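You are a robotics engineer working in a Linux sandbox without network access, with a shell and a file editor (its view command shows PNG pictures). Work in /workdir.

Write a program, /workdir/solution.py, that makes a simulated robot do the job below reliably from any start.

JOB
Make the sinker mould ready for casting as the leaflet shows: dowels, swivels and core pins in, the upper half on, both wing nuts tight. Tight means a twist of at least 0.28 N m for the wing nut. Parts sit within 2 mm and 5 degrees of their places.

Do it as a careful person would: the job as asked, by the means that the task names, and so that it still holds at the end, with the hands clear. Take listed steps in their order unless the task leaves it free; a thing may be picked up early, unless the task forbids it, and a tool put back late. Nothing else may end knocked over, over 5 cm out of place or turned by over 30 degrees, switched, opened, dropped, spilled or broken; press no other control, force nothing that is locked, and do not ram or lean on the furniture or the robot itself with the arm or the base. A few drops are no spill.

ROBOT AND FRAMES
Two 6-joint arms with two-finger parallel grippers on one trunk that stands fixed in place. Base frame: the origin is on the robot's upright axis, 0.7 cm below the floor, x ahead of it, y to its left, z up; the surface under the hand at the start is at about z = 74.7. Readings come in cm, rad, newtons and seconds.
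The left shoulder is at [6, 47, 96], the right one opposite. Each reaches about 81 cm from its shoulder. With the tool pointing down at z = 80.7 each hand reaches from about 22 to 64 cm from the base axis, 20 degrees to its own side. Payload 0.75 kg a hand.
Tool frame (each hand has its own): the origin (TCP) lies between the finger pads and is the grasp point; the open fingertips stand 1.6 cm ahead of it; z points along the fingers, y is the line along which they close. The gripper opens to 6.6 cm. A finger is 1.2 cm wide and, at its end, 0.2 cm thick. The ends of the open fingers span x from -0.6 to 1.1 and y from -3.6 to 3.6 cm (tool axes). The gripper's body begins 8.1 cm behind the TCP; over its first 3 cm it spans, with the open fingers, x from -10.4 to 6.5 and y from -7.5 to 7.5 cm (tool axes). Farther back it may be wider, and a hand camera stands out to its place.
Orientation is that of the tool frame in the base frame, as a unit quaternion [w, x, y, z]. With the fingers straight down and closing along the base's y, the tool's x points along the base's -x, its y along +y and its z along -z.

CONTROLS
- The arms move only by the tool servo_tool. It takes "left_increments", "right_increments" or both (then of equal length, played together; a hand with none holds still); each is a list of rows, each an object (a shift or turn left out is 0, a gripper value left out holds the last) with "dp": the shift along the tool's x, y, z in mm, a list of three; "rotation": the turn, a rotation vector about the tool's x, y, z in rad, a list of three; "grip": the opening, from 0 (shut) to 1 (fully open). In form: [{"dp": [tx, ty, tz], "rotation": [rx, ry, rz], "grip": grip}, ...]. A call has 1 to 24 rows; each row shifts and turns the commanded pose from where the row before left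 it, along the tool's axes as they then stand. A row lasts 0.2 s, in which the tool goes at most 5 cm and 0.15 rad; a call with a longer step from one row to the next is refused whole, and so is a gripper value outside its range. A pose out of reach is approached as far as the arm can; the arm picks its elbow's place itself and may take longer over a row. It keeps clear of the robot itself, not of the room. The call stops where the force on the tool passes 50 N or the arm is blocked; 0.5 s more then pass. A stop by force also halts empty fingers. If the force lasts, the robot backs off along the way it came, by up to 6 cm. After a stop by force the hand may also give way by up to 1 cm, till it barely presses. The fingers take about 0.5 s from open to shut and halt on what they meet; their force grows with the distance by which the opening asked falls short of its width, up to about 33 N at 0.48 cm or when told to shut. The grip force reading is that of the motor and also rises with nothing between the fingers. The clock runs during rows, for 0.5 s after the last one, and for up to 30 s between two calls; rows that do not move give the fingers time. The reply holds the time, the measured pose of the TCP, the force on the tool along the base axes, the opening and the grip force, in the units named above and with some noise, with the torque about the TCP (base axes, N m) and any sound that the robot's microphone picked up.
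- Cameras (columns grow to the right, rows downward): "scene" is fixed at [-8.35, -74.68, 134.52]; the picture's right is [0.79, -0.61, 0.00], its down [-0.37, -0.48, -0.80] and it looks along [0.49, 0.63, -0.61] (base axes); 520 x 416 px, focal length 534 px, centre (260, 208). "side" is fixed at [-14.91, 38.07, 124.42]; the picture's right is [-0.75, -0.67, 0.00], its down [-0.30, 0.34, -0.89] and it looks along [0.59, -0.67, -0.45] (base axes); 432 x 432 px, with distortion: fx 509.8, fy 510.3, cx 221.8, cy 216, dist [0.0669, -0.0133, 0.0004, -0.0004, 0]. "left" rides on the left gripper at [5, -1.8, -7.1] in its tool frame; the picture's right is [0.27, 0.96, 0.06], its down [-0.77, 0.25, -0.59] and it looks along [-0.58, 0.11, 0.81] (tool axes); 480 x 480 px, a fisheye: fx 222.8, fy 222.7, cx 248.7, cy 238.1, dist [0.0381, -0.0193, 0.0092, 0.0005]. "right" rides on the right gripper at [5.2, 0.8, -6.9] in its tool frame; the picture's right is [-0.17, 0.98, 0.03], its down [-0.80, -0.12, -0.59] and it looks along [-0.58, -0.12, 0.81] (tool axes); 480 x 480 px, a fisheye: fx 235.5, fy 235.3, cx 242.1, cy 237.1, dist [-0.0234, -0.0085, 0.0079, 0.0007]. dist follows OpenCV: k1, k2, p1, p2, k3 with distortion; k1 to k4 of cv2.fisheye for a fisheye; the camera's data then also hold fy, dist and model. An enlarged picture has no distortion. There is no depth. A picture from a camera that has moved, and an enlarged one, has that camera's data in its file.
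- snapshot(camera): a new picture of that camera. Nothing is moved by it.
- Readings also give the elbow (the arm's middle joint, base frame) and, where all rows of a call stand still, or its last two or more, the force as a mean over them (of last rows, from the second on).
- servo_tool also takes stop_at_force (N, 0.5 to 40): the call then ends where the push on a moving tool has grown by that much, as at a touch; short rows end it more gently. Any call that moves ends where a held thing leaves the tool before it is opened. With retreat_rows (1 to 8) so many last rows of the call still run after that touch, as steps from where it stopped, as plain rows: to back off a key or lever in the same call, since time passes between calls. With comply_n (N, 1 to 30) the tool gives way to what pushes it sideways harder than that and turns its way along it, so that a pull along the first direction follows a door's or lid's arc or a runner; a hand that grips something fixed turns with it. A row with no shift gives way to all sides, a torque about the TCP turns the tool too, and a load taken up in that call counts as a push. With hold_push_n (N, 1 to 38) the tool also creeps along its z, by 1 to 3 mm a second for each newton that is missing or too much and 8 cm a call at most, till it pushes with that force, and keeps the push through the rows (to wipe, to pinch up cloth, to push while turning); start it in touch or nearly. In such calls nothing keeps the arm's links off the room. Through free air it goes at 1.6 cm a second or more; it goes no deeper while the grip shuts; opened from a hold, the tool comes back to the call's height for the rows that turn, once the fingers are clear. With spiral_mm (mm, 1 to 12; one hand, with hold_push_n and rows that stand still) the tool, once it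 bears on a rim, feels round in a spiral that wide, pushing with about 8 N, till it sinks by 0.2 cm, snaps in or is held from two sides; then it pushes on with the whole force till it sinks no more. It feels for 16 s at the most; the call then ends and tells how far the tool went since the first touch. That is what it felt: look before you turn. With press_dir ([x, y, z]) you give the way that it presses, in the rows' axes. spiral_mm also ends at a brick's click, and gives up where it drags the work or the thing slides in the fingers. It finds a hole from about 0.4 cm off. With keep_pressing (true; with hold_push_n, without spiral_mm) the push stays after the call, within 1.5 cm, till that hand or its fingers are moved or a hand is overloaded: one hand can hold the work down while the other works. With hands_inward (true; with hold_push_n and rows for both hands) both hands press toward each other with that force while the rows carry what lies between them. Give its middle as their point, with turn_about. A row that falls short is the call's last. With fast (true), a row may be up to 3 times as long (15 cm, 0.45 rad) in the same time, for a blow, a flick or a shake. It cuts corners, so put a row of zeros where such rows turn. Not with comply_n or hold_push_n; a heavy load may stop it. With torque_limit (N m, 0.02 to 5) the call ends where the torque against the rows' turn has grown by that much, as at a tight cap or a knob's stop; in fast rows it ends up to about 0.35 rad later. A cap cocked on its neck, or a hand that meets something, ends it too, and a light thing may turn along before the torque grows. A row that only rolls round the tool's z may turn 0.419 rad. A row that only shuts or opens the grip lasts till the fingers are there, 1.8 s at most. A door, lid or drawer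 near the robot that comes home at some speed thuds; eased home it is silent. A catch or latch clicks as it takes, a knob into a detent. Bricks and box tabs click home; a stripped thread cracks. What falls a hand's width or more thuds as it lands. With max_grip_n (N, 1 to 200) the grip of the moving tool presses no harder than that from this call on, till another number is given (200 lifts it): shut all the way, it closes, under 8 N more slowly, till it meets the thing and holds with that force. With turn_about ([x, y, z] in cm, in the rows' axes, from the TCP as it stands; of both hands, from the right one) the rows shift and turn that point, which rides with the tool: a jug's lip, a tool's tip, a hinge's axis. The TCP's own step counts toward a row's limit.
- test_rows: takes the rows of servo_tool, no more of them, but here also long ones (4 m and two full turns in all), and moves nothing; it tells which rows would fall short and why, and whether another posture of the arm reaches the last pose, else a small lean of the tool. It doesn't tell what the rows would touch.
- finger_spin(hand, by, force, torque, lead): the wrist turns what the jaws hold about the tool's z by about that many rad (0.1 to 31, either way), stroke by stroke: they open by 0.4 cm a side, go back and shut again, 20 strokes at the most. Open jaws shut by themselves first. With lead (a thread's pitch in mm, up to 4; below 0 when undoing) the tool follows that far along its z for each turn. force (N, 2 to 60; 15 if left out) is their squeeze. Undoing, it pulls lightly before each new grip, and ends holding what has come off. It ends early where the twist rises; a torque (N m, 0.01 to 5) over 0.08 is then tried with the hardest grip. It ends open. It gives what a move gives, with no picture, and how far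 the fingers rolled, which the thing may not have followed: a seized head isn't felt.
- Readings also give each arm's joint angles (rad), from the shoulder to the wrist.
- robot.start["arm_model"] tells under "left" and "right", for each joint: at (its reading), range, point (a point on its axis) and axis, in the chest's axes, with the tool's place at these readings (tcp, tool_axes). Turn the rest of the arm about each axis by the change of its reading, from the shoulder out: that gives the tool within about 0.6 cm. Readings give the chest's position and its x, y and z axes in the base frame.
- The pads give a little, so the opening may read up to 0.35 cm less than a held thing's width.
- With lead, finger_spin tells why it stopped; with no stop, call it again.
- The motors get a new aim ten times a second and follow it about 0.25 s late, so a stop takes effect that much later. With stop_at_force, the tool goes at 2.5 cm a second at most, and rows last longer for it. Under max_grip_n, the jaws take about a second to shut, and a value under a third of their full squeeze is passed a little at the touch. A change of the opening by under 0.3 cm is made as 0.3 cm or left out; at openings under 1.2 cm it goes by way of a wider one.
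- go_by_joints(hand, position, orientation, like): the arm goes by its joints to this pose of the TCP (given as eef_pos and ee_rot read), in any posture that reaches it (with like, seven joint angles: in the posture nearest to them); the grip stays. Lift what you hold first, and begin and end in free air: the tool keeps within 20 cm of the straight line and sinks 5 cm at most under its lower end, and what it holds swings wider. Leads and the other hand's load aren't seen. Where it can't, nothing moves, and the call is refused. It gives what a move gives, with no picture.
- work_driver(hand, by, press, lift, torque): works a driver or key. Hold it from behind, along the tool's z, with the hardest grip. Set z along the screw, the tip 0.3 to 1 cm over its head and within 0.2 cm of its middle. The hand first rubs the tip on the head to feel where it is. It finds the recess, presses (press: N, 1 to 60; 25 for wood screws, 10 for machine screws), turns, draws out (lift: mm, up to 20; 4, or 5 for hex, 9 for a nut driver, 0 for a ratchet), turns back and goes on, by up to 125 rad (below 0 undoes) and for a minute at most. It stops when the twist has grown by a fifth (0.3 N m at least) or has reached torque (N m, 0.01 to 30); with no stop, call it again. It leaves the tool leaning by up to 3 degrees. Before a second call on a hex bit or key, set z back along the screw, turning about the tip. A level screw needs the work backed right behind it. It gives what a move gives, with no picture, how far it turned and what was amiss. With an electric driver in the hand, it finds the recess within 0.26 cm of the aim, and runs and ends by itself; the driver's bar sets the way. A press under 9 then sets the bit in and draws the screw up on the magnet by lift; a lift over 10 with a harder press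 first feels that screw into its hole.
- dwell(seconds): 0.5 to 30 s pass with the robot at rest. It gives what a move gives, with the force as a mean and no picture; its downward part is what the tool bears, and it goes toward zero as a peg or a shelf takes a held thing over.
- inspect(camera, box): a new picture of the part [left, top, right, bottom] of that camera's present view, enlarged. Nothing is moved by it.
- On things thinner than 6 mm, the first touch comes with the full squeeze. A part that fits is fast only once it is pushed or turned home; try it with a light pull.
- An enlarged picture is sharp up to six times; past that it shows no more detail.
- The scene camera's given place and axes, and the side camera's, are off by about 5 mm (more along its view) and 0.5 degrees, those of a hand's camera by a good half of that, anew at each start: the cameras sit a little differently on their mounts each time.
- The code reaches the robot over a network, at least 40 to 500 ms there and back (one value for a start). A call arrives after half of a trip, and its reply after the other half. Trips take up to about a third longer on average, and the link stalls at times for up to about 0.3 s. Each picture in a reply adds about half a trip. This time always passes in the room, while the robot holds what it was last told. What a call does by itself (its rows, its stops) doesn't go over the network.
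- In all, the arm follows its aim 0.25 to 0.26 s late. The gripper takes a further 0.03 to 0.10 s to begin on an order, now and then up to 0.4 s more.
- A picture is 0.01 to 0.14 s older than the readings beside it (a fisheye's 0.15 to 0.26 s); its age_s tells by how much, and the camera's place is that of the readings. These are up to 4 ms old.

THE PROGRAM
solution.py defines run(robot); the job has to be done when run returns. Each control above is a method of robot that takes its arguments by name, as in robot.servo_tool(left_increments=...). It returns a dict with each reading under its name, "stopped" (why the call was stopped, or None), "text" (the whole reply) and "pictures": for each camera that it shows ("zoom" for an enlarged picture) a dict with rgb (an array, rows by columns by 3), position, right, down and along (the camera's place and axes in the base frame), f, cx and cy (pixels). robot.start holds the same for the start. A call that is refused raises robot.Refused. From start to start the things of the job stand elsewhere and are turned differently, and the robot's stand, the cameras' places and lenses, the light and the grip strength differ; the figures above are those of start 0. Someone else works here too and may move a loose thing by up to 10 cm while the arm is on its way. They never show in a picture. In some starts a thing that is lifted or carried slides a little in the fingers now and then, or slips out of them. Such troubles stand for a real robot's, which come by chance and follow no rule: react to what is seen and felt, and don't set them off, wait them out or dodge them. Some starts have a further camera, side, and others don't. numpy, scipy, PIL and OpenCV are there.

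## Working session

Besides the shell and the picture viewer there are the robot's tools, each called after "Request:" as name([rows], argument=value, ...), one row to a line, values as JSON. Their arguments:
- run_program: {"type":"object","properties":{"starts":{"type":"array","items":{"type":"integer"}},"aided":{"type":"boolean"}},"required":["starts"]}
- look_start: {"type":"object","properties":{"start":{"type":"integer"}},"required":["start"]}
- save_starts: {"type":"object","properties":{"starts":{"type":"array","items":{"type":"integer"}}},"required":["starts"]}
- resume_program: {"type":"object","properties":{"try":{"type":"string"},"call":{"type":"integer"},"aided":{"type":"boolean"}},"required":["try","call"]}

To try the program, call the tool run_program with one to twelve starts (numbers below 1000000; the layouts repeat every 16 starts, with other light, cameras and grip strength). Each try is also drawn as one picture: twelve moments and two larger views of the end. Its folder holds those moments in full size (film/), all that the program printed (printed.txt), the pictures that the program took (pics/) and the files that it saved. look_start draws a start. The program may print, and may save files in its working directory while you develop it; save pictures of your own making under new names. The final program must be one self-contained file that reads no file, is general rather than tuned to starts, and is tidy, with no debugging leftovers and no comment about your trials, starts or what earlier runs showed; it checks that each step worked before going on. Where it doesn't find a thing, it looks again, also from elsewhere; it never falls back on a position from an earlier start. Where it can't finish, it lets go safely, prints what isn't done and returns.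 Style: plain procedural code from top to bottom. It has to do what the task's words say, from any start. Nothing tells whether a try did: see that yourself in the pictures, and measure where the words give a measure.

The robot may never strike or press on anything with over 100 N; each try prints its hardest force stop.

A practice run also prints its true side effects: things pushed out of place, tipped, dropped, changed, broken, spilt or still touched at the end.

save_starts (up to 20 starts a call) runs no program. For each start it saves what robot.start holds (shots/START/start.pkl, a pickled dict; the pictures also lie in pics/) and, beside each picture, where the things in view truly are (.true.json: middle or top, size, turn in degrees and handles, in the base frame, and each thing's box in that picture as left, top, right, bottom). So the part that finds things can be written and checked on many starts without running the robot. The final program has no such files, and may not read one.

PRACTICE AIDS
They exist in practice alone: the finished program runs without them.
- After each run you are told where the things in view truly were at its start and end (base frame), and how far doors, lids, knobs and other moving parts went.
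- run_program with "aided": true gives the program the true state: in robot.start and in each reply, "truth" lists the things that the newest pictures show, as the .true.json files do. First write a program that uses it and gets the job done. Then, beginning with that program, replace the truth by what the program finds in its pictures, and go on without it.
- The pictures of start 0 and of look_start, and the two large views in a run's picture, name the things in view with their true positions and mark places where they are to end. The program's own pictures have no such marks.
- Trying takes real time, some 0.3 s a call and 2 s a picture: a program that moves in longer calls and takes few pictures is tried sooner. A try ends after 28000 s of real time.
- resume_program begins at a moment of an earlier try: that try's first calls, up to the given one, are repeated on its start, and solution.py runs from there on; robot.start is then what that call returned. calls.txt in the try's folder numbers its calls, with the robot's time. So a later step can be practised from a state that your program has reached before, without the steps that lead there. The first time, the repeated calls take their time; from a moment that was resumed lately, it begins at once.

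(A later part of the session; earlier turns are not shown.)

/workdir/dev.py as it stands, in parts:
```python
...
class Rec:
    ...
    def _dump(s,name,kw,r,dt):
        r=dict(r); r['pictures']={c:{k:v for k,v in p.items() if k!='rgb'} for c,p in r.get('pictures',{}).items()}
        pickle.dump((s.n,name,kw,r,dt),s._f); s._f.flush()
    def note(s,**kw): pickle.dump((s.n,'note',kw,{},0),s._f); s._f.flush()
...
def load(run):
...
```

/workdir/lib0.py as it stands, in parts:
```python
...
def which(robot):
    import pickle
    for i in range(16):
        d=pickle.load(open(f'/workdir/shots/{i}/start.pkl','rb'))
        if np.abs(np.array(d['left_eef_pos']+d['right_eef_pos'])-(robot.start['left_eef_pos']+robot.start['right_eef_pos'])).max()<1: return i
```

View /workdir/tmp/a.png

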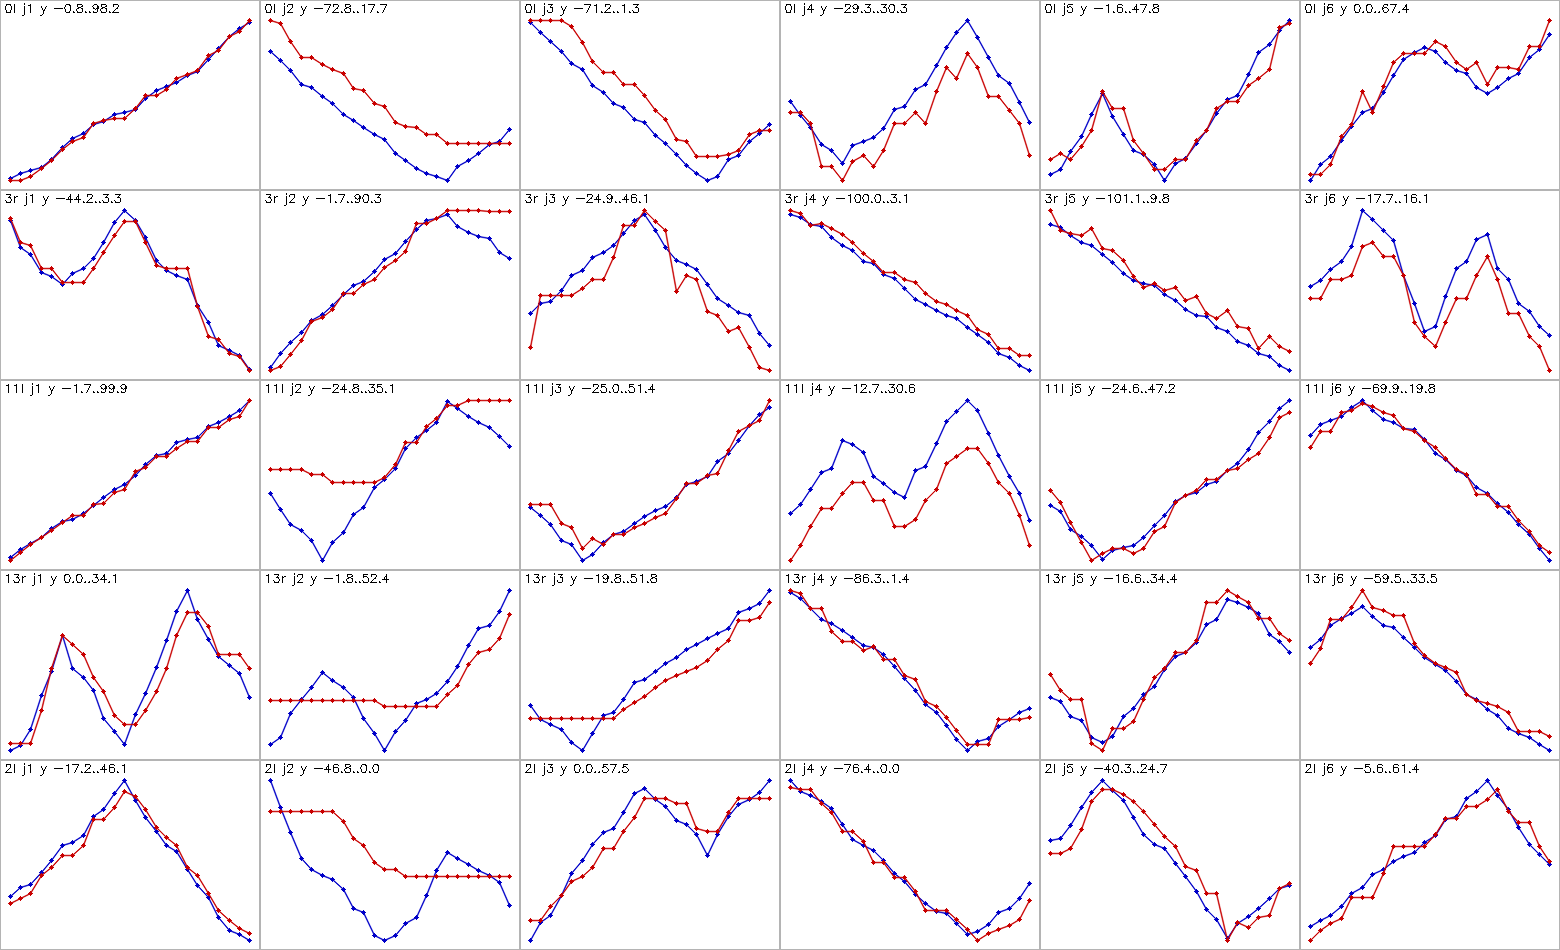

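```bash
cd /workdir && mkdir -p src && cat > src/a_head.py <<'E'
"""Make the sinker mould ready for casting.

Lengths are in cm and poses are 4 x 4 matrices.  The working frame is that of the lower mould half, which is screwed
to the bench: origin in the middle of its top face, x along it, y to its back, z up.  Both arms calibrate themselves
by looking at it.  Shapes are given at their nominal size; world.size is the measured factor on all of them.
"""
from types import SimpleNamespace

import cv2
import numpy as np
from scipy.optimize import least_squares
from scipy.spatial.transform import Rotation

BENCH, PLATE, STUD_TOP, LID = -2.8, -2.22, 3.13, 1.8    # nominal heights of bench, base plate, studs and upper half
JAW = 6.6                                               # widest opening
UP = np.array([0., 0., 1.])

world = SimpleNamespace()
inv = np.linalg.inv
norm = np.linalg.norm


class Trouble(Exception):
    """A step did not work out."""


# ---------------------------------------------------------------- poses

def rot(vector):
    return Rotation.from_rotvec(vector).as_matrix()


def rotvec(matrix):
    return Rotation.from_matrix(matrix[..., :3, :3]).as_rotvec()


def frame(place=(0, 0, 0), turn=(0, 0, 0)):
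    """Pose (or poses) from a place and a rotation vector."""
    place, turn = np.broadcast_arrays(np.asarray(place, float), np.asarray(turn, float))
    pose = np.zeros(place.shape[:-1] + (4, 4))
    pose[..., :3, :3], pose[..., :3, 3], pose[..., 3, 3] = rot(turn.copy()), place, 1
    return pose


def spin(axis, angle):
    """Turn (or turns) about the x, y or z axis."""
    return frame(turn=np.multiply.outer(angle, np.eye(3)[axis]))


def raised(pose, height):
    return frame(UP * height) @ pose


def apply(pose, points):
    return np.asarray(points) @ pose[:3, :3].T + pose[:3, 3]


def unit(vector):
    return vector / (norm(vector, axis=-1, keepdims=True) + 1e-12)


def yaw_of(pose):
    return np.arctan2(pose[1, 0], pose[0, 0])


def offset(pose, goal):
    """Shift and turn, in outer axes, that take a pose to the goal."""
    return np.r_[goal[:3, 3] - pose[:3, 3], rotvec(goal[:3, :3] @ pose[:3, :3].T)]


def nudged(pose, change):
    out = frame(turn=change[3:]) @ pose
    out[:3, 3] = pose[:3, 3] + change[:3]
    return out


def grid(*axes):
    return np.stack(np.meshgrid(*axes, indexing='ij'), -1).reshape(-1, len(axes)).astype(float)


E
cat > src/b_arm.py <<'E'
# ---------------------------------------------------------------- arms

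SLACK = np.array([2.5, 11., 5., 2., 3., 2.]) / 1000     # half the band in which friction holds each joint, rad
JOINT_LOW = np.array([-2.9, -1.7, .52, -2.9, .3, -2.92])
JOINT_HIGH = np.array([2.9, 1.2, 2.9, 2.9, 2.12, 2.92])


def read_pose(reply, hand):
    pose = frame(reply[hand + '_eef_pos'])
    pose[:3, :3] = Rotation.from_quat(np.roll(reply[hand + '_ee_rot'], -1)).as_matrix()
    return pose


def camera_pose(picture):
    pose = frame(picture['position'])
    pose[:3, :3] = rot(rotvec(np.array([picture['right'], picture['down'], picture['along']]).T))
    return pose


def make_arm(start, hand):
    model, lens = start['arm_model'][hand], start['pictures'][hand]
    shoulder, elbow, wrist = np.array(model['point'])[[1, 3, 5]]
    outward = np.cross(model['axis'][1], UP)
    arm = SimpleNamespace(
        hand=hand, sign=np.sign(model['axis'][0][2]), shoulder=shoulder + start['chest position'],
        links=(norm(elbow - shoulder), norm(wrist - elbow), norm(model['tcp'] - wrist)),
        crank=np.arctan2((elbow - shoulder) @ outward, (elbow - shoulder)[2]) - model['at'][1],
        lens=lens, mount=inv(read_pose(start, hand)) @ camera_pose(lens),
        zero=np.zeros(6), base=np.eye(4), mount_error=np.eye(4), sightings=[], heading=np.zeros(6), opening=JAW)
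    arm.aim = joints_for(arm, read_pose(start, hand))
    return arm


def forward(arm, joints):
    """Tool pose (or poses) in the robot's base frame."""
    q = np.moveaxis(joints, -1, 0)
    upper, fore, tool = (frame(UP * length) for length in arm.links)
    return (frame(arm.shoulder) @ spin(2, arm.sign * q[0]) @ spin(1, q[1] + arm.crank) @ upper
            @ spin(1, q[2] - arm.crank) @ fore @ spin(2, arm.sign * q[3]) @ spin(1, q[4])
            @ spin(2, arm.sign * q[5]) @ tool)


def joints_for(arm, pose):
    """Joint angles for a tool pose (or poses) in the base frame; the arm is straight where it is too short."""
    upper, fore, tool = arm.links
    wrist = pose[..., :3, 3] - tool * pose[..., :3, 2] - arm.shoulder
    swing = np.arctan2(wrist[..., 1], wrist[..., 0])
    bend = np.arccos(np.clip(((wrist ** 2).sum(-1) - upper ** 2 - fore ** 2) / (2 * upper * fore), -1, 1))
    lean = (np.arctan2(norm(wrist[..., :2], axis=-1), wrist[..., 2])
            - np.arctan2(fore * np.sin(bend), upper + fore * np.cos(bend)))
    rest = spin(1, -lean - bend) @ spin(2, -swing) @ pose
    return np.stack([arm.sign * swing, lean - arm.crank, bend + arm.crank,
                     arm.sign * np.arctan2(rest[..., 1, 2], rest[..., 0, 2]), np.arccos(np.clip(rest[..., 2, 2], -1, 1)),
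                     arm.sign * np.arctan2(rest[..., 2, 1], -rest[..., 2, 0])], -1)


def tool_at(arm, joints):
    """True tool pose at these joint readings."""
    return arm.base @ forward(arm, joints + arm.zero)


def solve(arm, pose):
    """Joint readings at which the tool truly has this pose."""
    return joints_for(arm, inv(arm.base) @ pose) - arm.zero


def leeway(joints):
    """How far the joints are from their limits; below zero is out of reach."""
    return np.minimum(joints - JOINT_LOW, JOINT_HIGH - joints).min(-1)


def joints_now(arm):
    return np.delete(world.reply[arm.hand + '_joint angles'], 2)


def correction(arm):
    """Takes poses as the robot reads them to true ones."""
    return tool_at(arm, joints_now(arm)) @ inv(forward(arm, joints_now(arm)))


def tool_now(arm):
    return correction(arm) @ read_pose(world.reply, arm.hand)


def gap_now(arm):
    return world.reply[arm.hand + '_finger_gap']


def jacobian(arm):
    joints = joints_now(arm)
    here = tool_at(arm, joints)
    return np.array([offset(here, there) for there in tool_at(arm, joints + 1e-4 * np.eye(6))]).T / 1e-4


def play(arm, aims, **options):
    """Command one set of joint angles a row.  Gives the reason if the robot stopped on the way."""
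    for first in range(0, len(aims), 24):
        path = np.vstack([arm.aim, aims[first:first + 24]])
        poses = forward(arm, path)
        rows = [{'dp': (step[:3, 3] * 10).tolist(), 'rotation': rotvec(step).tolist(), 'grip': arm.opening / JAW}
                for step in inv(poses[:-1]) @ poses[1:]]
        world.reply = world.robot.servo_tool(**{arm.hand + '_increments': rows}, **options)
        arm.aim = path[-1]
        if world.reply['stopped']:
            arm.aim, arm.heading = joints_now(arm), np.zeros(6)
            return world.reply['stopped']
    return None


def follow(arm, way, pace=3.5, rest=0, **options):
    """Move the joints through the readings in `way`, with a soft start and end, making up for their friction."""
    way = np.vstack([joints_now(arm), way])
    lead = arm.aim - way[0] - arm.heading * SLACK
    fine = np.vstack([way[0]] + [np.linspace(a, b, 9)[1:] for a, b in zip(way, way[1:])])
    poses = forward(arm, fine)
    steps = inv(poses[:-1]) @ poses[1:]
    rows = np.r_[0, np.cumsum(np.maximum(norm(steps[:, :3, 3], axis=1) / pace, norm(rotvec(steps), axis=1) / .11))]
    count = int(rows[-1] + 1 + min(2, rows[-1]))
    speed = np.minimum(np.minimum(np.arange(count) + 1, count - np.arange(count)), 3)
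    marks = np.cumsum(speed) / speed.sum() * rows[-1]
    aims, last = [], way[0]
    for joints in np.array([np.interp(marks, rows, column) for column in fine.T]).T:
        moves = abs(joints - last) > 4e-4
        arm.heading, last = np.where(moves, np.sign(joints - last), arm.heading), np.where(moves, joints, last)
        aims.append(joints + lead + arm.heading * SLACK)
    return play(arm, np.array(aims + aims[-1:] * rest), **options)


def glide(arm, goal, pace=2., rest=0, **options):
    """Move the tool in a straight line."""
    here = tool_now(arm)
    way = [solve(arm, nudged(here, offset(here, goal) * part)) for part in np.linspace(0, 1, 7)]
    return follow(arm, np.array(way[1:]) + joints_now(arm) - way[0], pace, rest, **options)


def settle(arm, goal, across=.04, height=.12, angle=.012, tries=10):
    """Correct the tool's pose until it is this near the goal.  Sticky joints are not reversed for a trifle."""
    allowed = np.array([across, across, height, angle, angle, angle])
    for _ in range(tries):
        error = offset(tool_now(arm), goal)
        if norm(error[:2]) < across and (abs(error) < allowed).all():
            return True
        slope, stiff = jacobian(arm) / allowed[:, None], np.full(6, 3.)
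        for _ in range(3):
            change = np.linalg.solve(slope.T @ slope + np.diag(stiff ** 2), slope.T @ (error / allowed))
            if (abs(error[2:]) < allowed[2:]).all():
                stiff[:3] = np.where(change[:3] * arm.heading[:3] < 0, 1e5, stiff[:3])
        follow(arm, joints_now(arm) + .85 * change)
    return False


def set_jaws(arm, opening, **options):
    arm.opening = float(np.clip(opening, 0, JAW))
    play(arm, arm.aim[None], **options)


E
cat > src/c_see.py <<'E'
# ---------------------------------------------------------------- pictures

def look(arm, points, margin=0.):
    """An enlarged picture of the hand camera that holds these points."""
    local = apply(inv(tool_now(arm) @ arm.mount @ arm.mount_error), points)
    lens = arm.lens
    angle = np.minimum(np.arctan2(norm(local[:, :2], axis=1), local[:, 2]), 1.05)
    radius = lens['f'] * angle * np.polyval(np.r_[lens['dist'][3::-1], 1], angle ** 2)
    spots = unit(local[:, :2]) * radius[:, None] + [lens['cx'], lens['cy']]
    middle, half = (spots.max(0) + spots.min(0)) / 2, np.maximum(np.ptp(spots, axis=0) / 2 + margin, 30)
    box = np.clip([middle - half, middle + half], 0, lens['rgb'].shape[1::-1])
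    picture = world.robot.inspect(camera=arm.hand, box=box.round().astype(int).ravel().tolist())['pictures']['zoom']
    return make_view(picture, correction(arm) @ camera_pose(picture) @ arm.mount_error)


def make_view(picture, pose):
    return SimpleNamespace(rgb=picture['rgb'], tones={0: 16 * np.sqrt(picture['rgb'].astype(np.float32) + 4)},
                           pose=pose, read=camera_pose(picture), focal=picture['f'],
                           centre=np.array([picture['cx'], picture['cy']]) - .5)


def pixels(view, points):
    local = apply(inv(view.pose), points)
    return local[..., :2] / np.maximum(local[..., 2:], .1) * view.focal + view.centre


def in_view(view, spots):
    return ((spots > 2) & (spots < np.array(view.rgb.shape[1::-1]) - 3)).all(-1)


def tones(view, blur):
    if blur not in view.tones:
        view.tones[blur] = cv2.GaussianBlur(view.tones[0], (0, 0), blur)
    return view.tones[blur]


def sample(image, spots):
    spots = spots.astype(np.float32)
    return cv2.remap(image, spots[..., 0], spots[..., 1], cv2.INTER_LINEAR, borderMode=cv2.BORDER_REPLICATE)


def trace(view, outline, pose):
    """A shape's visible edges: their points, pixels, normals in the picture and signs."""
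    edge = outline(apply(inv(pose), view.pose[:3, 3]) / world.size)
    points = edge[:, :3] * world.size
    spots = pixels(view, apply(pose, points))
    along = unit(pixels(view, apply(pose, points + .01 * edge[:, 3:6])) - spots)
    return points, spots, along[:, ::-1] * [1, -1], edge[:, 6]


def nearest_edges(view, spots, normals, signs, reach):
    """Distance along each normal to the likeliest edge in the picture, and that edge's contrast."""
    step = max(1, round(reach / 10))
    ticks = np.arange(-int(reach / step) - 2, int(reach / step) + 3) * step
    strip = sample(tones(view, .7 * step), spots[:, None] + normals[:, None] * ticks[:, None])
    change = (strip[:, 2:] - strip[:, :-2]) / 2
    contrast = np.sqrt((change ** 2).mean(2)) * (signs[:, None] * change.mean(2) >= 0)
    before, here, after = contrast[:, :-2], contrast[:, 1:-1], contrast[:, 2:]
    peak = (here >= before) & (here > after)
    places = ticks[2:-2] + peak * step * .5 * (before - after) / np.minimum(before - 2 * here + after, -1e-6)
    best = np.arange(len(spots)), np.argmax(peak * here / (here + 8) * np.exp(-(places / reach) ** 2), 1)
    return places[best], (here * peak)[best] * in_view(view, spots)


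def fit(views, outline, guess, spread, reaches=(12, 8, 5, 3, 2, 2)):
    """Lay a shape's edges onto those in the pictures.  `spread` says how far off the guess may be, in the shape's
    own axes.  Gives the pose, and the share of its edges that were found."""
    pose, prior = guess, np.diag(1 / np.square(spread))
    for reach in reaches:
        found = []
        for view in views:
            points, spots, normals, signs = trace(view, outline, pose)
            distance, contrast = nearest_edges(view, spots, normals, signs, reach)
            found.append((view, points, normals, spots + normals * distance[:, None], contrast))
        for width in np.array([.6, .4, .25]) * reach:
            away = inv(guess) @ pose
            matrix, pull, hits = prior.copy(), -prior @ np.r_[away[:3, 3], rotvec(away)], []
            for view, points, normals, goals, contrast in found:
                seen = inv(view.pose) @ pose
                local = apply(seen, points)
                miss = ((goals - pixels(view, apply(pose, points))) * normals).sum(1)
                depth = np.maximum(local[:, 2:], .1)
                slope = np.c_[normals, -(normals * local[:, :2] / depth).sum(1)] * view.focal / depth @ seen[:3, :3]
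                slope = np.c_[slope, np.cross(points, slope)]
                weight = contrast ** 2 / (contrast ** 2 + 16) / (1 + (miss / width) ** 2) ** 2 / (.6 * reach) ** 2
                matrix += slope.T @ (slope * weight[:, None])
                pull += slope.T @ (weight * miss)
                hits += list(((abs(miss) < .55 * reach) & (contrast > 2.5))[in_view(view, goals)])
            change = np.linalg.solve(matrix, pull)
            pose = pose @ frame(change[:3], change[3:])
    return pose, np.sum(hits) / max(len(hits), 12)


def top_view(view, centre, half, cell):
    """The picture as it falls on the level plane through `centre`: tones, where they are valid, and the points."""
    ticks = np.arange(-round(half / cell), round(half / cell) + 1) * cell
    points = grid(ticks, ticks, [0]).reshape(len(ticks), len(ticks), 3) + centre
    spots = pixels(view, points)
    grain = norm(pixels(view, centre + [cell, 0, 0]) - pixels(view, centre))
    return sample(tones(view, max(.7, round(.4 * grain))), spots), in_view(view, spots), points


def edge_field(image, valid):
    """Edge directions as complex numbers of twice the angle, near 1 in size wherever an edge is clear."""
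    slope = (cv2.Sobel(image, cv2.CV_32F, 0, 1) + 1j * cv2.Sobel(image, cv2.CV_32F, 1, 0)) / 8
    field = (slope ** 2).mean(2)
    field *= valid / (abs(field) + 16)
    return cv2.GaussianBlur(field.real, (0, 0), .8) + 1j * cv2.GaussianBlur(field.imag, (0, 0), .8)


def cast(view, points, height):
    """Where the lines of sight through these points meet a level plane."""
    eye = view.pose[:3, 3]
    return eye + (points - eye) * (height - eye[2]) / (points[..., 2:] - eye[2])


def search(view, outline, poses, radius, cell, extent):
    """Slide a shape over a level plane, from each of the poses (which share their place).  Best matches first."""
    centre = poses[0][:3, 3]
    field = edge_field(*top_view(view, centre, radius + extent, cell)[:2])
    span = round(radius / cell)
    windows = np.lib.stride_tricks.sliding_window_view(field, (2 * span + 1, 2 * span + 1))
    matches = []
    for pose in poses:
        edge = outline(apply(inv(pose), view.pose[:3, 3]) / world.size)[::2]
        flat = cast(view, apply(pose, edge[:, :3] * world.size), centre[2])
        along = unit(cast(view, apply(pose, edge[:, :3] * world.size + .01 * edge[:, 3:6]), centre[2]) - flat)
        cells = np.clip(np.round((flat - centre) / cell).astype(int) + len(windows) // 2, 0, len(windows) - 1)
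        wanted = -((along[:, 0] - 1j * along[:, 1]) ** 2).astype(np.complex64)
        scores = np.tensordot(wanted, windows[cells[:, 0], cells[:, 1]], 1).real / len(edge)
        shift = (np.array(np.unravel_index(scores.argmax(), scores.shape)) - span) * cell
        nearer = (view.pose[2, 3] - pose[2, 3]) / (view.pose[2, 3] - centre[2])
        matches.append((scores.max(), frame([*shift * nearer, 0]) @ pose))
    return sorted(matches, key=lambda match: -match[0])


E
cat > src/d_shapes.py <<'E'
# ---------------------------------------------------------------- shapes
# An outline gives the edges that show from the point `eye`, one row each: point, direction and a sign, which is 1
# where the left side is the lighter one, -1 where it is the darker one and 0 where that is open.

def line(start, end, count, sign=0):
    start, end = np.array(start, float), np.array(end, float)
    parts = (np.arange(count)[:, None] + .5) / count
    return np.c_[start + (end - start) * parts, np.tile(unit(end - start), (count, 1)), np.full(count, sign)]


def arc(centre, wide, deep, count, sign=0, start=0., end=2 * np.pi):
    angle = start + (end - start) * (np.arange(count) + .5) / count
    cos, sin, none = np.cos(angle), np.sin(angle), np.zeros(count)
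    return np.c_[np.c_[wide * cos, deep * sin, none] + centre, -wide * sin, deep * cos, none, none + sign]


def flanks(eye, start, end, radius, count, sign=0):
    """The two sides of a round rod; the sign is that of its inside."""
    start, end = np.array(start, float), np.array(end, float)
    axis = unit(end - start)
    toward = eye - start - axis * ((eye - start) @ axis)
    near = min(1., radius / (norm(toward) + 1e-9))
    front, side = unit(toward) * radius * near, np.cross(axis, unit(toward)) * radius * np.sqrt(1 - near ** 2)
    return np.r_[line(start + front + side, end + front + side, count, sign),
                 line(end + front - side, start + front - side, count, sign)]


def behind(eye, edge, low, high):
    """Which edge points a box hides."""
    way = eye - edge[:, :3] + 1e-9
    first, second = (np.array(low) + .02 - edge[:, :3]) / way, (np.array(high) - .02 - edge[:, :3]) / way
    return np.maximum(np.minimum(first, second).max(1), 0) < np.minimum(np.maximum(first, second).min(1), 1)


def mould_outline(eye):
    edge = [line([9.7, 2.81, 0], [-9.7, 2.81, 0], 40), line([-11.4, -5.8, PLATE], [11.4, -5.8, PLATE], 24)]
    for x in (-5.8, 0, 5.8):
        edge += [arc([x, .1, 0], 1.195, 1.195, 26, -1, -1.07, 4.21), line([x + .487, -2.7, 0], [x + .487, -1.1, 0], 6, -1),
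                 line([x - .487, -1.1, 0], [x - .487, -2.7, 0], 6, -1)]
    for end in (-1, 1):
        edge += [line([9.8 * end, -2.7, 0], [9.8 * end, 2.7, 0], 14), arc([7.3 * end, 1.9, 0], .405, .405, 16, -1),
                 line([11.59 * end, -5.6, PLATE], [11.59 * end, 3.1, PLATE], 10),
                 flanks(eye, [8.5 * end, 0, .3], [8.5 * end, 0, 3], .4, 6), arc([8.5 * end, 0, STUD_TOP], .3, .3, 8)]
        edge += [line([a * end, -2.81, 0], [b * end, -2.81, 0], 6) for a, b in ((.6, 2.55), (3.25, 5.2), (6.4, 9.7))]
        edge += [arc([10.7 * end, y, -2.15], .335, .335, 10, 1) for y in (-4.8, 2.2)]
        for side in (-1, 1):
            x = 2.9 * end
            edge += [arc([x, .2, 0], 1, 1.59, 14, -1, 1.57 * side + .3, 1.57 * side + 2.84),
                     line([x + .232 * side, -2.1 - .6 * side, 0], [x + .232 * side, -2.1 + .6 * side, 0], 5, -1),
                     line([x + .232 * side, 2.2 - .3 * side, 0], [x + .232 * side, 2.2 + .3 * side, 0], 3, -1),
                     line([x + .485 * side, -5.3, -.74], [x + .485 * side, -3.9, -.74], 4),
                     line([x - .4, -4.61 + .79 * side, -.74], [x + .4, -4.61 + .79 * side, -.74], 2)]
    edge = np.vstack(edge)
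    return edge[~behind(eye, edge, [-9.95, -2.95, PLATE], [9.95, 2.95, 0])]


E
cat > src/e_calib.py <<'E'
# ---------------------------------------------------------------- finding the mould and calibrating the arms on it

MOULD_CORNERS = np.r_[grid([-11.6, 11.6], [-5.8, 3.2], [PLATE]), grid([-9.8, 9.8], [-2.8, 2.8], [0])]
SIGHT = unit(np.array([-.12, 0, 1]))                    # a line of sight that the fingers leave free, in tool axes


def viewpoints(arm, target, distances):
    """Joint readings from which the hand camera sees the target, and how slanted each view is."""
    choices = grid(np.radians(np.arange(0, 61, 10)), np.radians(np.arange(0, 360, 20)),
                   np.radians(np.arange(0, 360, 30)), distances)
    slant, bearing, roll, distance = choices.T
    poses = (frame(target) @ spin(2, bearing) @ spin(1, slant) @ frame(distance[:, None] * UP) @ spin(2, roll - bearing)
             @ spin(1, np.pi - np.arcsin(SIGHT[0])) @ frame(-arm.mount[:3, 3]))
    joints = solve(arm, poses)
    good = (leeway(joints) > .05) & (poses[:, 2, 3] > 7) & (poses[:, 1, 3] < 3)
    return joints[good], slant[good]


def travel(arm, joints, rest=1):
    return follow(arm, joints, rest=rest)


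def go_look(arm, target, distance, slanted=0.):
    """Bring the hand camera to about this distance from the target, by as small a move as may be."""
    joints, slant = viewpoints(arm, target, [distance])
    if not len(joints):
        return False
    travel(arm, joints[np.argmin(abs(slant - slanted) + .15 * norm(joints - joints_now(arm), axis=1))])
    return True


def park(arm):
    travel(arm, np.array([0, -.3, 2.1, 0, 1.2, 0]), 0)


def spot_mould(view, guess, turns, radius):
    """Pose of the lower half in a picture, searched round a guess; None if it does not show."""
    eye, spread = view.pose[:3, 3], [3, 3, 3, .2, .2, .2]
    poses = [frame((guess[:3, 3] - eye) * farther) @ guess @ spin(2, turn)
             for farther in (0, -.05, .05, -.1, .1) for turn in np.radians(turns)]
    for _, pose in search(view, mould_outline, poses, radius, .25, 15)[:6]:
        pose, _ = fit([view], mould_outline, pose, spread, (12, 10, 8, 6))
        pose, share = fit([view], mould_outline, pose, spread, (6, 4, 3, 2, 2))
        if share > .72 and in_view(view, trace(view, mould_outline, pose)[1]).mean() > .6:
            return pose
    return None


def find_mould():
    """Look over the bench until the lower half shows, and make it the working frame."""
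    between = np.mean([tool_now(arm)[1, 3] for arm in world.arms])
    for ahead, aside in ((48, 0), (48, -18), (48, 18), (36, 0), (58, 0), (48, -36), (48, 36)):
        target = frame([ahead, between + aside, 77], [0, 0, -np.pi / 2])
        for arm in world.arms:
            arm.base = inv(target)
        arm, other = sorted(world.arms, key=lambda arm: norm(arm.shoulder - target[:3, 3]))
        park(other)
        if go_look(arm, np.zeros(3), 36):
            view = look(arm, grid([-24, 24], [-15, 15], [0]))
            pose = spot_mould(view, np.eye(4), np.arange(-40, 41, 4), 16)
            if pose is not None:
                world.base = inv(target @ frame(pose[:3, 3], UP * yaw_of(pose)))
                for arm in world.arms:
                    arm.base = world.base
                return
    raise Trouble('the lower half is nowhere to be seen')


def set_errors(values):
    """Take on these errors of the parts' size and of each arm, given in units of how large they tend to be."""
    world.errors, world.size = values, 1 + .06 * values[0]
    for arm, own in zip(world.arms, values[1:].reshape(2, 18)):
        arm.zero = own[:6] * [.02, .012, .012, .05, .03, .05]
        arm.mount_error = frame(own[6:9] * .3, own[9:12] * .006)
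        arm.base = frame(own[12:15] * 3, own[15:] * [.006, .006, .1]) @ world.base


def fit_errors():
    """Find the errors that best explain all sightings of the lower half."""
    def misfit(values):
        set_errors(values)
        parts = [values]
        for arm in world.arms:
            if arm.sightings:
                joints, mounts, seen = (np.array(column) for column in zip(*arm.sightings))
                seen[:, :3, 3] *= world.size
                poses = tool_at(arm, joints) @ mounts @ arm.mount_error @ seen
                miss = np.c_[poses[:, :3, 3] / .04, rotvec(poses) / .003]
                parts.append((miss / (1 + (miss ** 2).sum(1, keepdims=True) / 25) ** .25).ravel())
        return np.concatenate(parts)
    set_errors(least_squares(misfit, world.errors, method='lm', max_nfev=500, ftol=1e-4).x)


def add_sighting(arm, view, pose):
    seen = inv(view.pose) @ pose
    seen[:3, 3] /= world.size
    arm.sightings.append((joints_now(arm), inv(forward(arm, joints_now(arm))) @ view.read, seen))
    fit_errors()


def calibrate(arm):
    """Look at the lower half from postures that differ as much as they can."""
    visited = [joints_now(arm)]
    while len(arm.sightings) < 11:
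        if len(visited) > 22:
            raise Trouble(f'the {arm.hand} hand camera does not make out the lower half')
        known = len(arm.sightings) > 2
        joints, slant = viewpoints(arm, np.array([0, -1, 0]), [17, 23, 30, 38] if known else [30, 38])
        novelty = norm((joints[:, None] - visited) * [3, 2, 1.5, 1.5, 1.5, .6], axis=2).min(1)
        visited.append(joints[np.argmax(np.minimum(novelty, 9 if known else .8) - slant ** 2
                                        - .1 * norm(joints - visited[-1], axis=1))])
        travel(arm, visited[-1], 2)
        view = look(arm, MOULD_CORNERS * world.size, 6 if known else 25)
        pose = spot_mould(view, np.eye(4), [0] if known else np.arange(-9, 10, 3), 3 if known else 8)
        if pose is not None:
            print('sight', arm.hand, offset(np.eye(4), pose).round(3), round(world.size, 4))  #DEV
            add_sighting(arm, view, pose)


def begin(robot):
    world.__dict__.clear()
    world.__dict__.update(robot=robot, reply=robot.start, size=1., errors=np.zeros(37),
                          arms=[make_arm(robot.start, hand) for hand in ('left', 'right')])


E
cat > devrun.py <<'E'

# ---- development wrapper
import sys as _sys; _sys.path.insert(0,'/workdir')
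import dev as _dev, pickle as _pk, time as _time
np.set_printoptions(precision=3,suppress=True,linewidth=200)
cv2.setNumThreads(1)
_look=look
def look(arm,points,margin=0.):
    v=_look(arm,points,margin); v.n=world.robot.n
    world.robot.note(view=v.n,pose=v.pose,size=world.size,hand=arm.hand,tool=tool_now(arm),gap=gap_now(arm),base=arm.base,by=_sys._getframe(1).f_code.co_name,tag=getattr(world,'tag',None))
    return v
def state():
    d={k:v for k,v in world.__dict__.items() if k not in ('robot','reply')}
    return d
def checkpoint(name):
    _pk.dump(state(),open(f'ck_{world.robot.n+getattr(world,"n0",0)}_{name}.pkl','wb'))
def true_frame():
    A,B=[inv(a.base) for a in world.arms]
    return frame((A[:3,3]+B[:3,3])/2,UP*np.mean([yaw_of(inv(a.base)) for a in world.arms]))
def truth0():
    import lib0,json,glob
    i=lib0.which(world.robot); seen={}
    for f in glob.glob(f'/workdir/shots/{i}/pics/*.true.json'):
        for t in json.load(open(f))['things']: seen[t['name'],tuple(t['centre'])]=t
    W=true_frame(); W[2,3]=min(t['foot_top_z'][0] for t in seen.values())+2.8*world.size
    return [(t['name'],inv(W)@frame(t['centre'],UP*np.radians(t['yaw']))) for t in seen.values()]
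E
cat > x1.py <<'E'
def run(robot):
    begin(_dev.Rec(robot)); t=_time.process_time()
    find_mould(); print('found',inv(world.base)[:3,3],_time.process_time()-t)
    for arm in sorted(world.arms,key=lambda a:norm(tool_now(a)[:3,3])):
        calibrate(arm); park(arm)
    print('size',world.size,_time.process_time()-t,world.reply['time_s'])
    for a in world.arms: print(inv(a.base)[:3,3],np.degrees(rotvec(inv(a.base))),np.degrees(a.zero),a.mount_error[:3,3])
    checkpoint('cal'); T=truth0(); rng=np.random.default_rng(0)
    for arm in world.arms:
        other=[a for a in world.arms if a is not arm][0]
        for name,P in T:
            if name.split()[-1] in ('pin','swivel','nut','half') and norm(apply(arm.base,arm.shoulder)-P[:3,3])<norm(apply(other.base,other.shoulder)-P[:3,3]):
                world.tag=(name,P); big=name.endswith('half')
                for sl in (0,.7):
                    if go_look(arm,P[:3,3],22,sl): look(arm,apply(P,grid([-10,10],[-3,3],[0]) if big else grid([-2.2,2.2],[-4.5,4.5] if 'core' in name else [-2.2,2.2],[0])),3)
        for k in range(8):
            for _ in range(1000):
                G=frame(rng.uniform([-15,-12,7],[15,0,8]))@spin(2,rng.uniform(-3,3))@spin(1,np.pi+rng.uniform(-.4,.4))
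                if leeway(solve(arm,G))>.03 and leeway(solve(arm,raised(G,3)))>.03: break
            travel(arm,solve(arm,raised(G,3)),0); out=[offset(tool_now(arm),raised(G,3))[:3]*10]
            for hh in (1,0):
                glide(arm,raised(G,hh)); out.append(offset(tool_now(arm),raised(G,hh))[:3]*10)
            for j in range(8):
                if settle(arm,G,.025,tries=1): break
                out.append(offset(tool_now(arm),G)[:3]*10)
            print(' '.join('(%.1f %.1f)'%(norm(o[:2]),o[2]) for o in out),np.degrees(offset(tool_now(arm),G)[3:]).round(1))
        park(arm)
E
cat > build.sh <<'E'
#!/bin/bash
cd /workdir; cat src/*.py devrun.py $1 > solution.py; cat src/*.py > sol.py; python3 -c "import ast;ast.parse(open('solution.py').read())"
E
chmod +x build.sh; ./build.sh x1.py; python3 -c "
import pickle; from sol import *
import types
r=types.SimpleNamespace(start=pickle.load(open('shots/0/start.pkl','rb'))); begin(r)
for a in world.arms: print(a.aim,joints_now(a),a.links,a.crank,forward(a,joints_now(a))[:3,3])
"
```

```text
[ 9.96035964e-01  7.53581093e-01  5.64125540e-01 -3.75265613e-04
  1.84274986e+00  9.89938590e-01] [0.997 0.757 0.557 0.    1.847 0.99 ] (np.float64(30.586245274632844), np.float64(29.99466285858202), np.float64(19.973667665203603)) 0.19609510707754563 [ 35.08245183   2.00971512 101.37264774]
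[ 0.21651137 -0.12116917  1.62092091 -0.0028628   1.6568024   0.21628679] [ 0.216 -0.12   1.62  -0.002  1.658  0.215] (np.float64(30.585339625382616), np.float64(30.00528953368056), np.float64(19.972323350076223)) 0.19585108581151633 [ 37.19693812 -40.20760394 108.66029193]
```

Request:
run_program(starts=[0,3], aided=true)

```text
start 0: the program crashed; ended at 34 s after 20 calls; force stops 0; side effects: none; picture: runs/006_start0/film.png
truly, at the start (base frame, cm): upper mould half middle [39.0, 8.0, 75.5], turned 17.0 degrees; black dowel pin middle [32.4, -3.9, 76.1], turned -64.0 degrees; black dowel pin middle [45.1, -43.2, 76.1], turned -10.0 degrees; brass swivel middle [32.4, -8.0, 75.1], turned 121.0 degrees; brass swivel middle [39.0, 2.5, 75.1], turned -68.0 degrees; brass swivel middle [44.6, -25.8, 75.1], turned 66.0 degrees; red core pin middle [40.9, -30.7, 75.3], turned -97.0 degrees; red core pin middle [33.3, -47.1, 75.3], turned 170.0 degrees; wing nut middle [33.0, -12.7, 75.6], turned 6.0 degrees; wing nut middle [36.2, -41.1, 75.6], turned 156.0 degrees; dowel block middle [47.8, -33.5, 75.3], turned -137.0 degrees; red hook tin middle [36.9, -66.7, 75.5], turned -58.0 degrees; leaflet middle [68.4, -22.9, 87.9], turned -88.0 degrees
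truly, at the end (base frame, cm): upper mould half middle [39.0, 8.0, 75.5], turned 17.0 degrees; black dowel pin middle [32.4, -3.9, 76.1], turned -64.0 degrees; black dowel pin middle [45.1, -43.2, 76.1], turned -10.0 degrees; brass swivel middle [32.4, -8.0, 75.1], turned 121.0 degrees; brass swivel middle [39.0, 2.5, 75.1], turned -68.0 degrees; brass swivel middle [44.6, -25.8, 75.1], turned 66.0 degrees; red core pin middle [40.9, -30.7, 75.3], turned -97.0 degrees; red core pin middle [33.3, -47.1, 75.3], turned 170.0 degrees; wing nut middle [33.0, -12.7, 75.6], turned 6.0 degrees; wing nut middle [36.2, -41.1, 75.6], turned 156.0 degrees; silver thumb nut middle [42.3, 46.3, 75.6], turned -74.0 degrees; dowel block middle [47.8, -33.5, 75.3], turned -137.0 degrees; silver thumb nut middle [48.7, 45.4, 75.6], turned -74.0 degrees; washer rest middle [51.9, 60.5, 75.3], turned -93.0 degrees; red hook tin middle [36.9, -66.7, 75.5], turned -58.0 degrees; blue jig pack middle [48.3, -68.7, 75.5], turned -37.0 degrees
found [ 45.034 -12.263  74.851] 0.8032936640000001
sight right [ 0.259  0.408  0.511 -0.009 -0.013  0.002] 1.0
sight right [ 0.399  0.145 -0.117 -0.004 -0.001 -0.001] 1.0058
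sight right [-0.239  0.119  0.009 -0.007  0.006 -0.   ] 0.9412
sight right [-0.128  0.419  0.325  0.012  0.01   0.002] 0.937
sight right [ 0.129  0.014  0.144  0.004  0.001 -0.001] 0.9405
sight right [ 0.017  0.002  0.024  0.    -0.001 -0.001] 0.9417
Traceback (most recent call last):
  File "solution.py", line 584, in run
    calibrate(arm); park(arm)
    ~~~~~~~~~^^^^^
  File "solution.py", line 540, in calibrate
    travel(arm, visited[-1], 2)
    ~~~~~~^^^^^^^^^^^^^^^^^^^^^
  File "solution.py", line 448, in travel
    return follow(arm, joints, rest=rest)
  File "solution.py", line 206, in follow
    return play(arm, np.array(aims + aims[-1:] * rest), **options)
  File "solution.py", line 182, in play
    world.reply = world.robot.servo_tool(**{arm.hand + '_increments': rows}, **options)
                  ~~~~~~~~~~~~~~~~~~~~~~^^^^^^^^^^^^^^^^^^^^^^^^^^^^^^^^^^^^^^^^^^^^^^^
  File "/workdir/dev.py", line 15, in g
    try: r=f(**kw)
           ~^^^^^^
Refused: row 2 steps farther than a row can; nothing moved

start 3: the program crashed; ended at 129 s after 51 calls; force stops 0; side effects: none; picture: runs/006_start3/film.png
truly, at the start (base frame, cm): upper mould half middle [52.2, 28.9, 74.5], turned 14.0 degrees; black dowel pin middle [54.2, -8.2, 75.6], turned -140.0 degrees; black dowel pin middle [44.9, 7.4, 75.1], turned -118.0 degrees; brass swivel middle [46.0, 14.1, 74.0], turned 4.0 degrees; brass swivel middle [37.8, 19.4, 74.0], turned -158.0 degrees; brass swivel middle [59.4, 16.4, 74.0], turned 116.0 degrees; red core pin middle [46.0, -17.4, 74.3], turned 97.0 degrees; red core pin middle [67.1, -31.4, 74.3], turned -178.0 degrees; wing nut middle [40.9, -4.4, 74.6], turned 148.0 degrees; wing nut middle [42.4, -10.8, 74.6], turned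 57.0 degrees; dowel block middle [58.9, -17.6, 74.3], turned -92.0 degrees
truly, at the end (base frame, cm): upper mould half middle [52.2, 28.9, 74.5], turned 14.0 degrees; black dowel pin middle [44.9, 7.4, 75.1], turned -118.0 degrees; brass swivel middle [46.0, 14.1, 74.0], turned 4.0 degrees; brass swivel middle [37.8, 19.4, 74.0], turned -158.0 degrees; brass swivel middle [59.4, 16.4, 74.0], turned 116.0 degrees; red core pin middle [46.0, -17.4, 74.3], turned 97.0 degrees; red core pin middle [67.1, -31.4, 74.3], turned -178.0 degrees; wing nut middle [40.9, -4.4, 74.6], turned 148.0 degrees; wing nut middle [42.4, -10.8, 74.6], turned 57.0 degrees; red hook tin middle [35.1, -54.5, 74.4], turned -110.0 degrees; blue jig pack middle [50.0, -48.6, 74.4], turned -51.0 degrees; dowel block middle [58.9, -17.6, 74.3], turned -92.0 degrees; white postal box inner wall middle [45.2, -64.5, 73.7], turned to -0.0 degrees (shut 90.0, open 0.0); white postal box right front ear middle [33.0, -69.9, 73.7], turned to -0.0 degrees (shut 90.0, open 0.0); white postal box wall top middle [44.9, -67.6, 73.7], turned to -0.0 degrees (shut 90.0, open 0.0); silver thumb nut middle [63.2, 59.3, 74.5], turned -41.0 degrees
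truly, parts that move: white postal box inner wall turns from 90 (shut) to 0 (open) degrees: -0 at the start, -0 to -0 on the way, -0 at the end; white postal box right front ear turns from 90 (shut) to 0 (open) degrees: -0 at the start, -0 to -0 on the way, -0 at the end; white postal box wall top turns from 90 (shut) to 0 (open) degrees: -0 at the start, -0 to -0 on the way, -0 at the end; white postal box front wall turns from 90 (shut) to 0 (open) degrees: -0 at the start, -0 to -0 on the way, -0 at the end
found [56.358  1.484 76.149] 0.7827227609999998
sight left [-0.349  0.061  0.094 -0.028 -0.028 -0.002] 1.0
sight left [ 0.089  0.248  0.064  0.    -0.004  0.004] 1.0012
sight left [ 0.037 -0.029  0.035  0.001  0.001 -0.   ] 0.9863
sight left [ 0.229  0.268  0.335  0.015 -0.002  0.005] 0.9827
sight left [ 0.019 -0.037 -0.025  0.001 -0.004 -0.004] 0.9822
sight left [ 0.025  0.027 -0.01  -0.001 -0.    -0.   ] 0.9824
sight left [-0.066  0.015 -0.007 -0.002  0.002 -0.002] 0.983
sight left [ 0.003 -0.004 -0.043 -0.    -0.002  0.   ] 0.9816
sight left [-0.002 -0.02  -0.02   0.002 -0.001 -0.001] 0.9817
sight left [ 0.015 -0.023 -0.01   0.003 -0.001 -0.   ] 0.9819
sight left [-0.044  0.025 -0.027 -0.003 -0.001 -0.002] 0.9819
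sight right [-0.938  0.871  0.694  0.025  0.015 -0.088] 0.9815
sight right [-0.149 -0.015  0.104 -0.015  0.006  0.002] 0.9815
sight right [ 0.028 -0.002 -0.159 -0.001 -0.005 -0.003] 0.9816
sight right [-0.29   0.311  0.483  0.008  0.015  0.   ] 0.9811
Traceback (most recent call last):
  File "solution.py", line 584, in run
    calibrate(arm); park(arm)
    ~~~~~~~~~^^^^^
  File "solution.py", line 540, in calibrate
    travel(arm, visited[-1], 2)
    ~~~~~~^^^^^^^^^^^^^^^^^^^^^
  File "solution.py", line 448, in travel
    return follow(arm, joints, rest=rest)
  File "solution.py", line 206, in follow
    return play(arm, np.array(aims + aims[-1:] * rest), **options)
  File "solution.py", line 182, in play
    world.reply = world.robot.servo_tool(**{arm.hand + '_increments': rows}, **options)
                  ~~~~~~~~~~~~~~~~~~~~~~^^^^^^^^^^^^^^^^^^^^^^^^^^^^^^^^^^^^^^^^^^^^^^^
  File "/workdir/dev.py", line 15, in g
    try: r=f(**kw)
           ~^^^^^^
Refused: row 2 steps farther than a row can; nothing moved
```

```bash
cd /workdir && python3 - <<'E'
s=open('src/b_arm.py').read()
s=s.replace("""    count = int(rows[-1] + 1 + min(2, rows[-1]))
    speed = np.minimum(np.minimum(np.arange(count) + 1, count - np.arange(count)), 3)
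""","""    speed = np.r_[.4, np.ones(int(rows[-1] + .2)), .4] if rows[-1] > .4 else np.ones(1)
""").replace("axis=1) / .11))","axis=1) / .105))")
open('src/b_arm.py','w').write(s)
E
cat >> devrun.py <<'E'
_print=print
def print(*a): _print(f'[{world.robot.n+getattr(world,"n0",0)}]' if hasattr(world,'robot') else '',*a,file=open('out.txt','a'))
E
cat > devtail.py <<'E'

_run=run
def run(robot):
    import traceback; t=_time.time()
    try: _run(_dev.Rec(robot))
    except Exception: print(traceback.format_exc()); _print('CRASH',traceback.format_exc()[-300:])
    print('real',round(_time.time()-t),'cpu',round(_time.process_time()))
E
sed -i 's/devrun.py $1 >/devrun.py $1 devtail.py >/' build.sh; sed -i 's/begin(_dev.Rec(robot))/begin(robot)/' x1.py; ./build.sh x1.py
```

```text
(no output)
```

Request:
run_program(starts=[0,3], aided=true)

```text
start 0: the program ran to its end; ended at 35 s after 23 calls; force stops 0; side effects: none; picture: runs/007_start0/film.png
truly, at the start (base frame, cm): upper mould half middle [39.0, 8.0, 75.5], turned 17.0 degrees; black dowel pin middle [32.4, -3.9, 76.1], turned -64.0 degrees; black dowel pin middle [45.1, -43.2, 76.1], turned -10.0 degrees; brass swivel middle [32.4, -8.0, 75.1], turned 121.0 degrees; brass swivel middle [39.0, 2.5, 75.1], turned -68.0 degrees; brass swivel middle [44.6, -25.8, 75.1], turned 66.0 degrees; red core pin middle [40.9, -30.7, 75.3], turned -97.0 degrees; red core pin middle [33.3, -47.1, 75.3], turned 170.0 degrees; wing nut middle [33.0, -12.7, 75.6], turned 6.0 degrees; wing nut middle [36.2, -41.1, 75.6], turned 156.0 degrees; dowel block middle [47.8, -33.5, 75.3], turned -137.0 degrees; red hook tin middle [36.9, -66.7, 75.5], turned -58.0 degrees; leaflet middle [68.4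, -22.9, 87.9], turned -88.0 degrees
truly, at the end (base frame, cm): upper mould half middle [39.0, 8.0, 75.5], turned 17.0 degrees; black dowel pin middle [32.4, -3.9, 76.1], turned -64.0 degrees; black dowel pin middle [45.1, -43.2, 76.1], turned -10.0 degrees; brass swivel middle [32.4, -8.0, 75.1], turned 121.0 degrees; brass swivel middle [39.0, 2.5, 75.1], turned -68.0 degrees; brass swivel middle [44.6, -25.8, 75.1], turned 66.0 degrees; red core pin middle [40.9, -30.7, 75.3], turned -97.0 degrees; red core pin middle [33.3, -47.1, 75.3], turned 170.0 degrees; wing nut middle [33.0, -12.7, 75.6], turned 6.0 degrees; wing nut middle [36.2, -41.1, 75.6], turned 156.0 degrees; silver thumb nut middle [42.3, 46.3, 75.6], turned -74.0 degrees; dowel block middle [47.8, -33.5, 75.3], turned -137.0 degrees; silver thumb nut middle [48.7, 45.4, 75.6], turned -74.0 degrees; red hook tin middle [36.9, -66.7, 75.5], turned -58.0 degrees; washer rest middle [51.9, 60.5, 75.3], turned -93.0 degrees; blue jig pack middle [48.3, -68.7, 75.5], turned -37.0 degrees
CRASH  15, in g
    try: r=f(**kw)
           ~^^^^^^
           ~~~~~~~~~~~~^^
Refused: row 2 steps farther than a row can; nothing moved

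start 3: the program ran to its end; ended at 121 s after 51 calls; force stops 0; side effects: none; picture: runs/007_start3/film.png
truly, at the start (base frame, cm): upper mould half middle [52.2, 28.9, 74.5], turned 14.0 degrees; black dowel pin middle [54.2, -8.2, 75.6], turned -140.0 degrees; black dowel pin middle [44.9, 7.4, 75.1], turned -118.0 degrees; brass swivel middle [46.0, 14.1, 74.0], turned 4.0 degrees; brass swivel middle [37.8, 19.4, 74.0], turned -158.0 degrees; brass swivel middle [59.4, 16.4, 74.0], turned 116.0 degrees; red core pin middle [46.0, -17.4, 74.3], turned 97.0 degrees; red core pin middle [67.1, -31.4, 74.3], turned -178.0 degrees; wing nut middle [40.9, -4.4, 74.6], turned 148.0 degrees; wing nut middle [42.4, -10.8, 74.6], turned 57.0 degrees; dowel block middle [58.9, -17.6, 74.3], turned -92.0 degrees
truly, at the end (base frame, cm): upper mould half middle [52.2, 28.9, 74.5], turned 14.0 degrees; black dowel pin middle [44.9, 7.4, 75.1], turned -118.0 degrees; brass swivel middle [46.0, 14.1, 74.0], turned 4.0 degrees; brass swivel middle [37.8, 19.4, 74.0], turned -158.0 degrees; brass swivel middle [59.4, 16.4, 74.0], turned 116.0 degrees; red core pin middle [46.0, -17.4, 74.3], turned 97.0 degrees; red core pin middle [67.1, -31.4, 74.3], turned -178.0 degrees; wing nut middle [40.9, -4.4, 74.6], turned 148.0 degrees; wing nut middle [42.4, -10.8, 74.6], turned 57.0 degrees; red hook tin middle [35.1, -54.5, 74.4], turned -110.0 degrees; blue jig pack middle [50.0, -48.6, 74.4], turned -51.0 degrees; dowel block middle [58.9, -17.6, 74.3], turned -92.0 degrees; white postal box inner wall middle [45.2, -64.5, 73.7], turned to -0.0 degrees (shut 90.0, open 0.0); white postal box right front ear middle [33.0, -69.9, 73.7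], turned to -0.0 degrees (shut 90.0, open 0.0); silver thumb nut middle [63.2, 59.3, 74.5], turned -41.0 degrees; white postal box wall top middle [44.9, -67.6, 73.7], turned to -0.0 degrees (shut 90.0, open 0.0)
truly, parts that move: white postal box inner wall turns from 90 (shut) to 0 (open) degrees: -0 at the start, -0 to -0 on the way, -0 at the end; white postal box right front ear turns from 90 (shut) to 0 (open) degrees: -0 at the start, -0 to -0 on the way, -0 at the end; white postal box wall top turns from 90 (shut) to 0 (open) degrees: -0 at the start, -0 to -0 on the way, -0 at the end; white postal box front wall turns from 90 (shut) to 0 (open) degrees: -0 at the start, -0 to -0 on the way, -0 at the end
CRASH  15, in g
    try: r=f(**kw)
           ~^^^^^^
           ~~~~~~~~~~~~^^
Refused: row 2 steps farther than a row can; nothing moved
```

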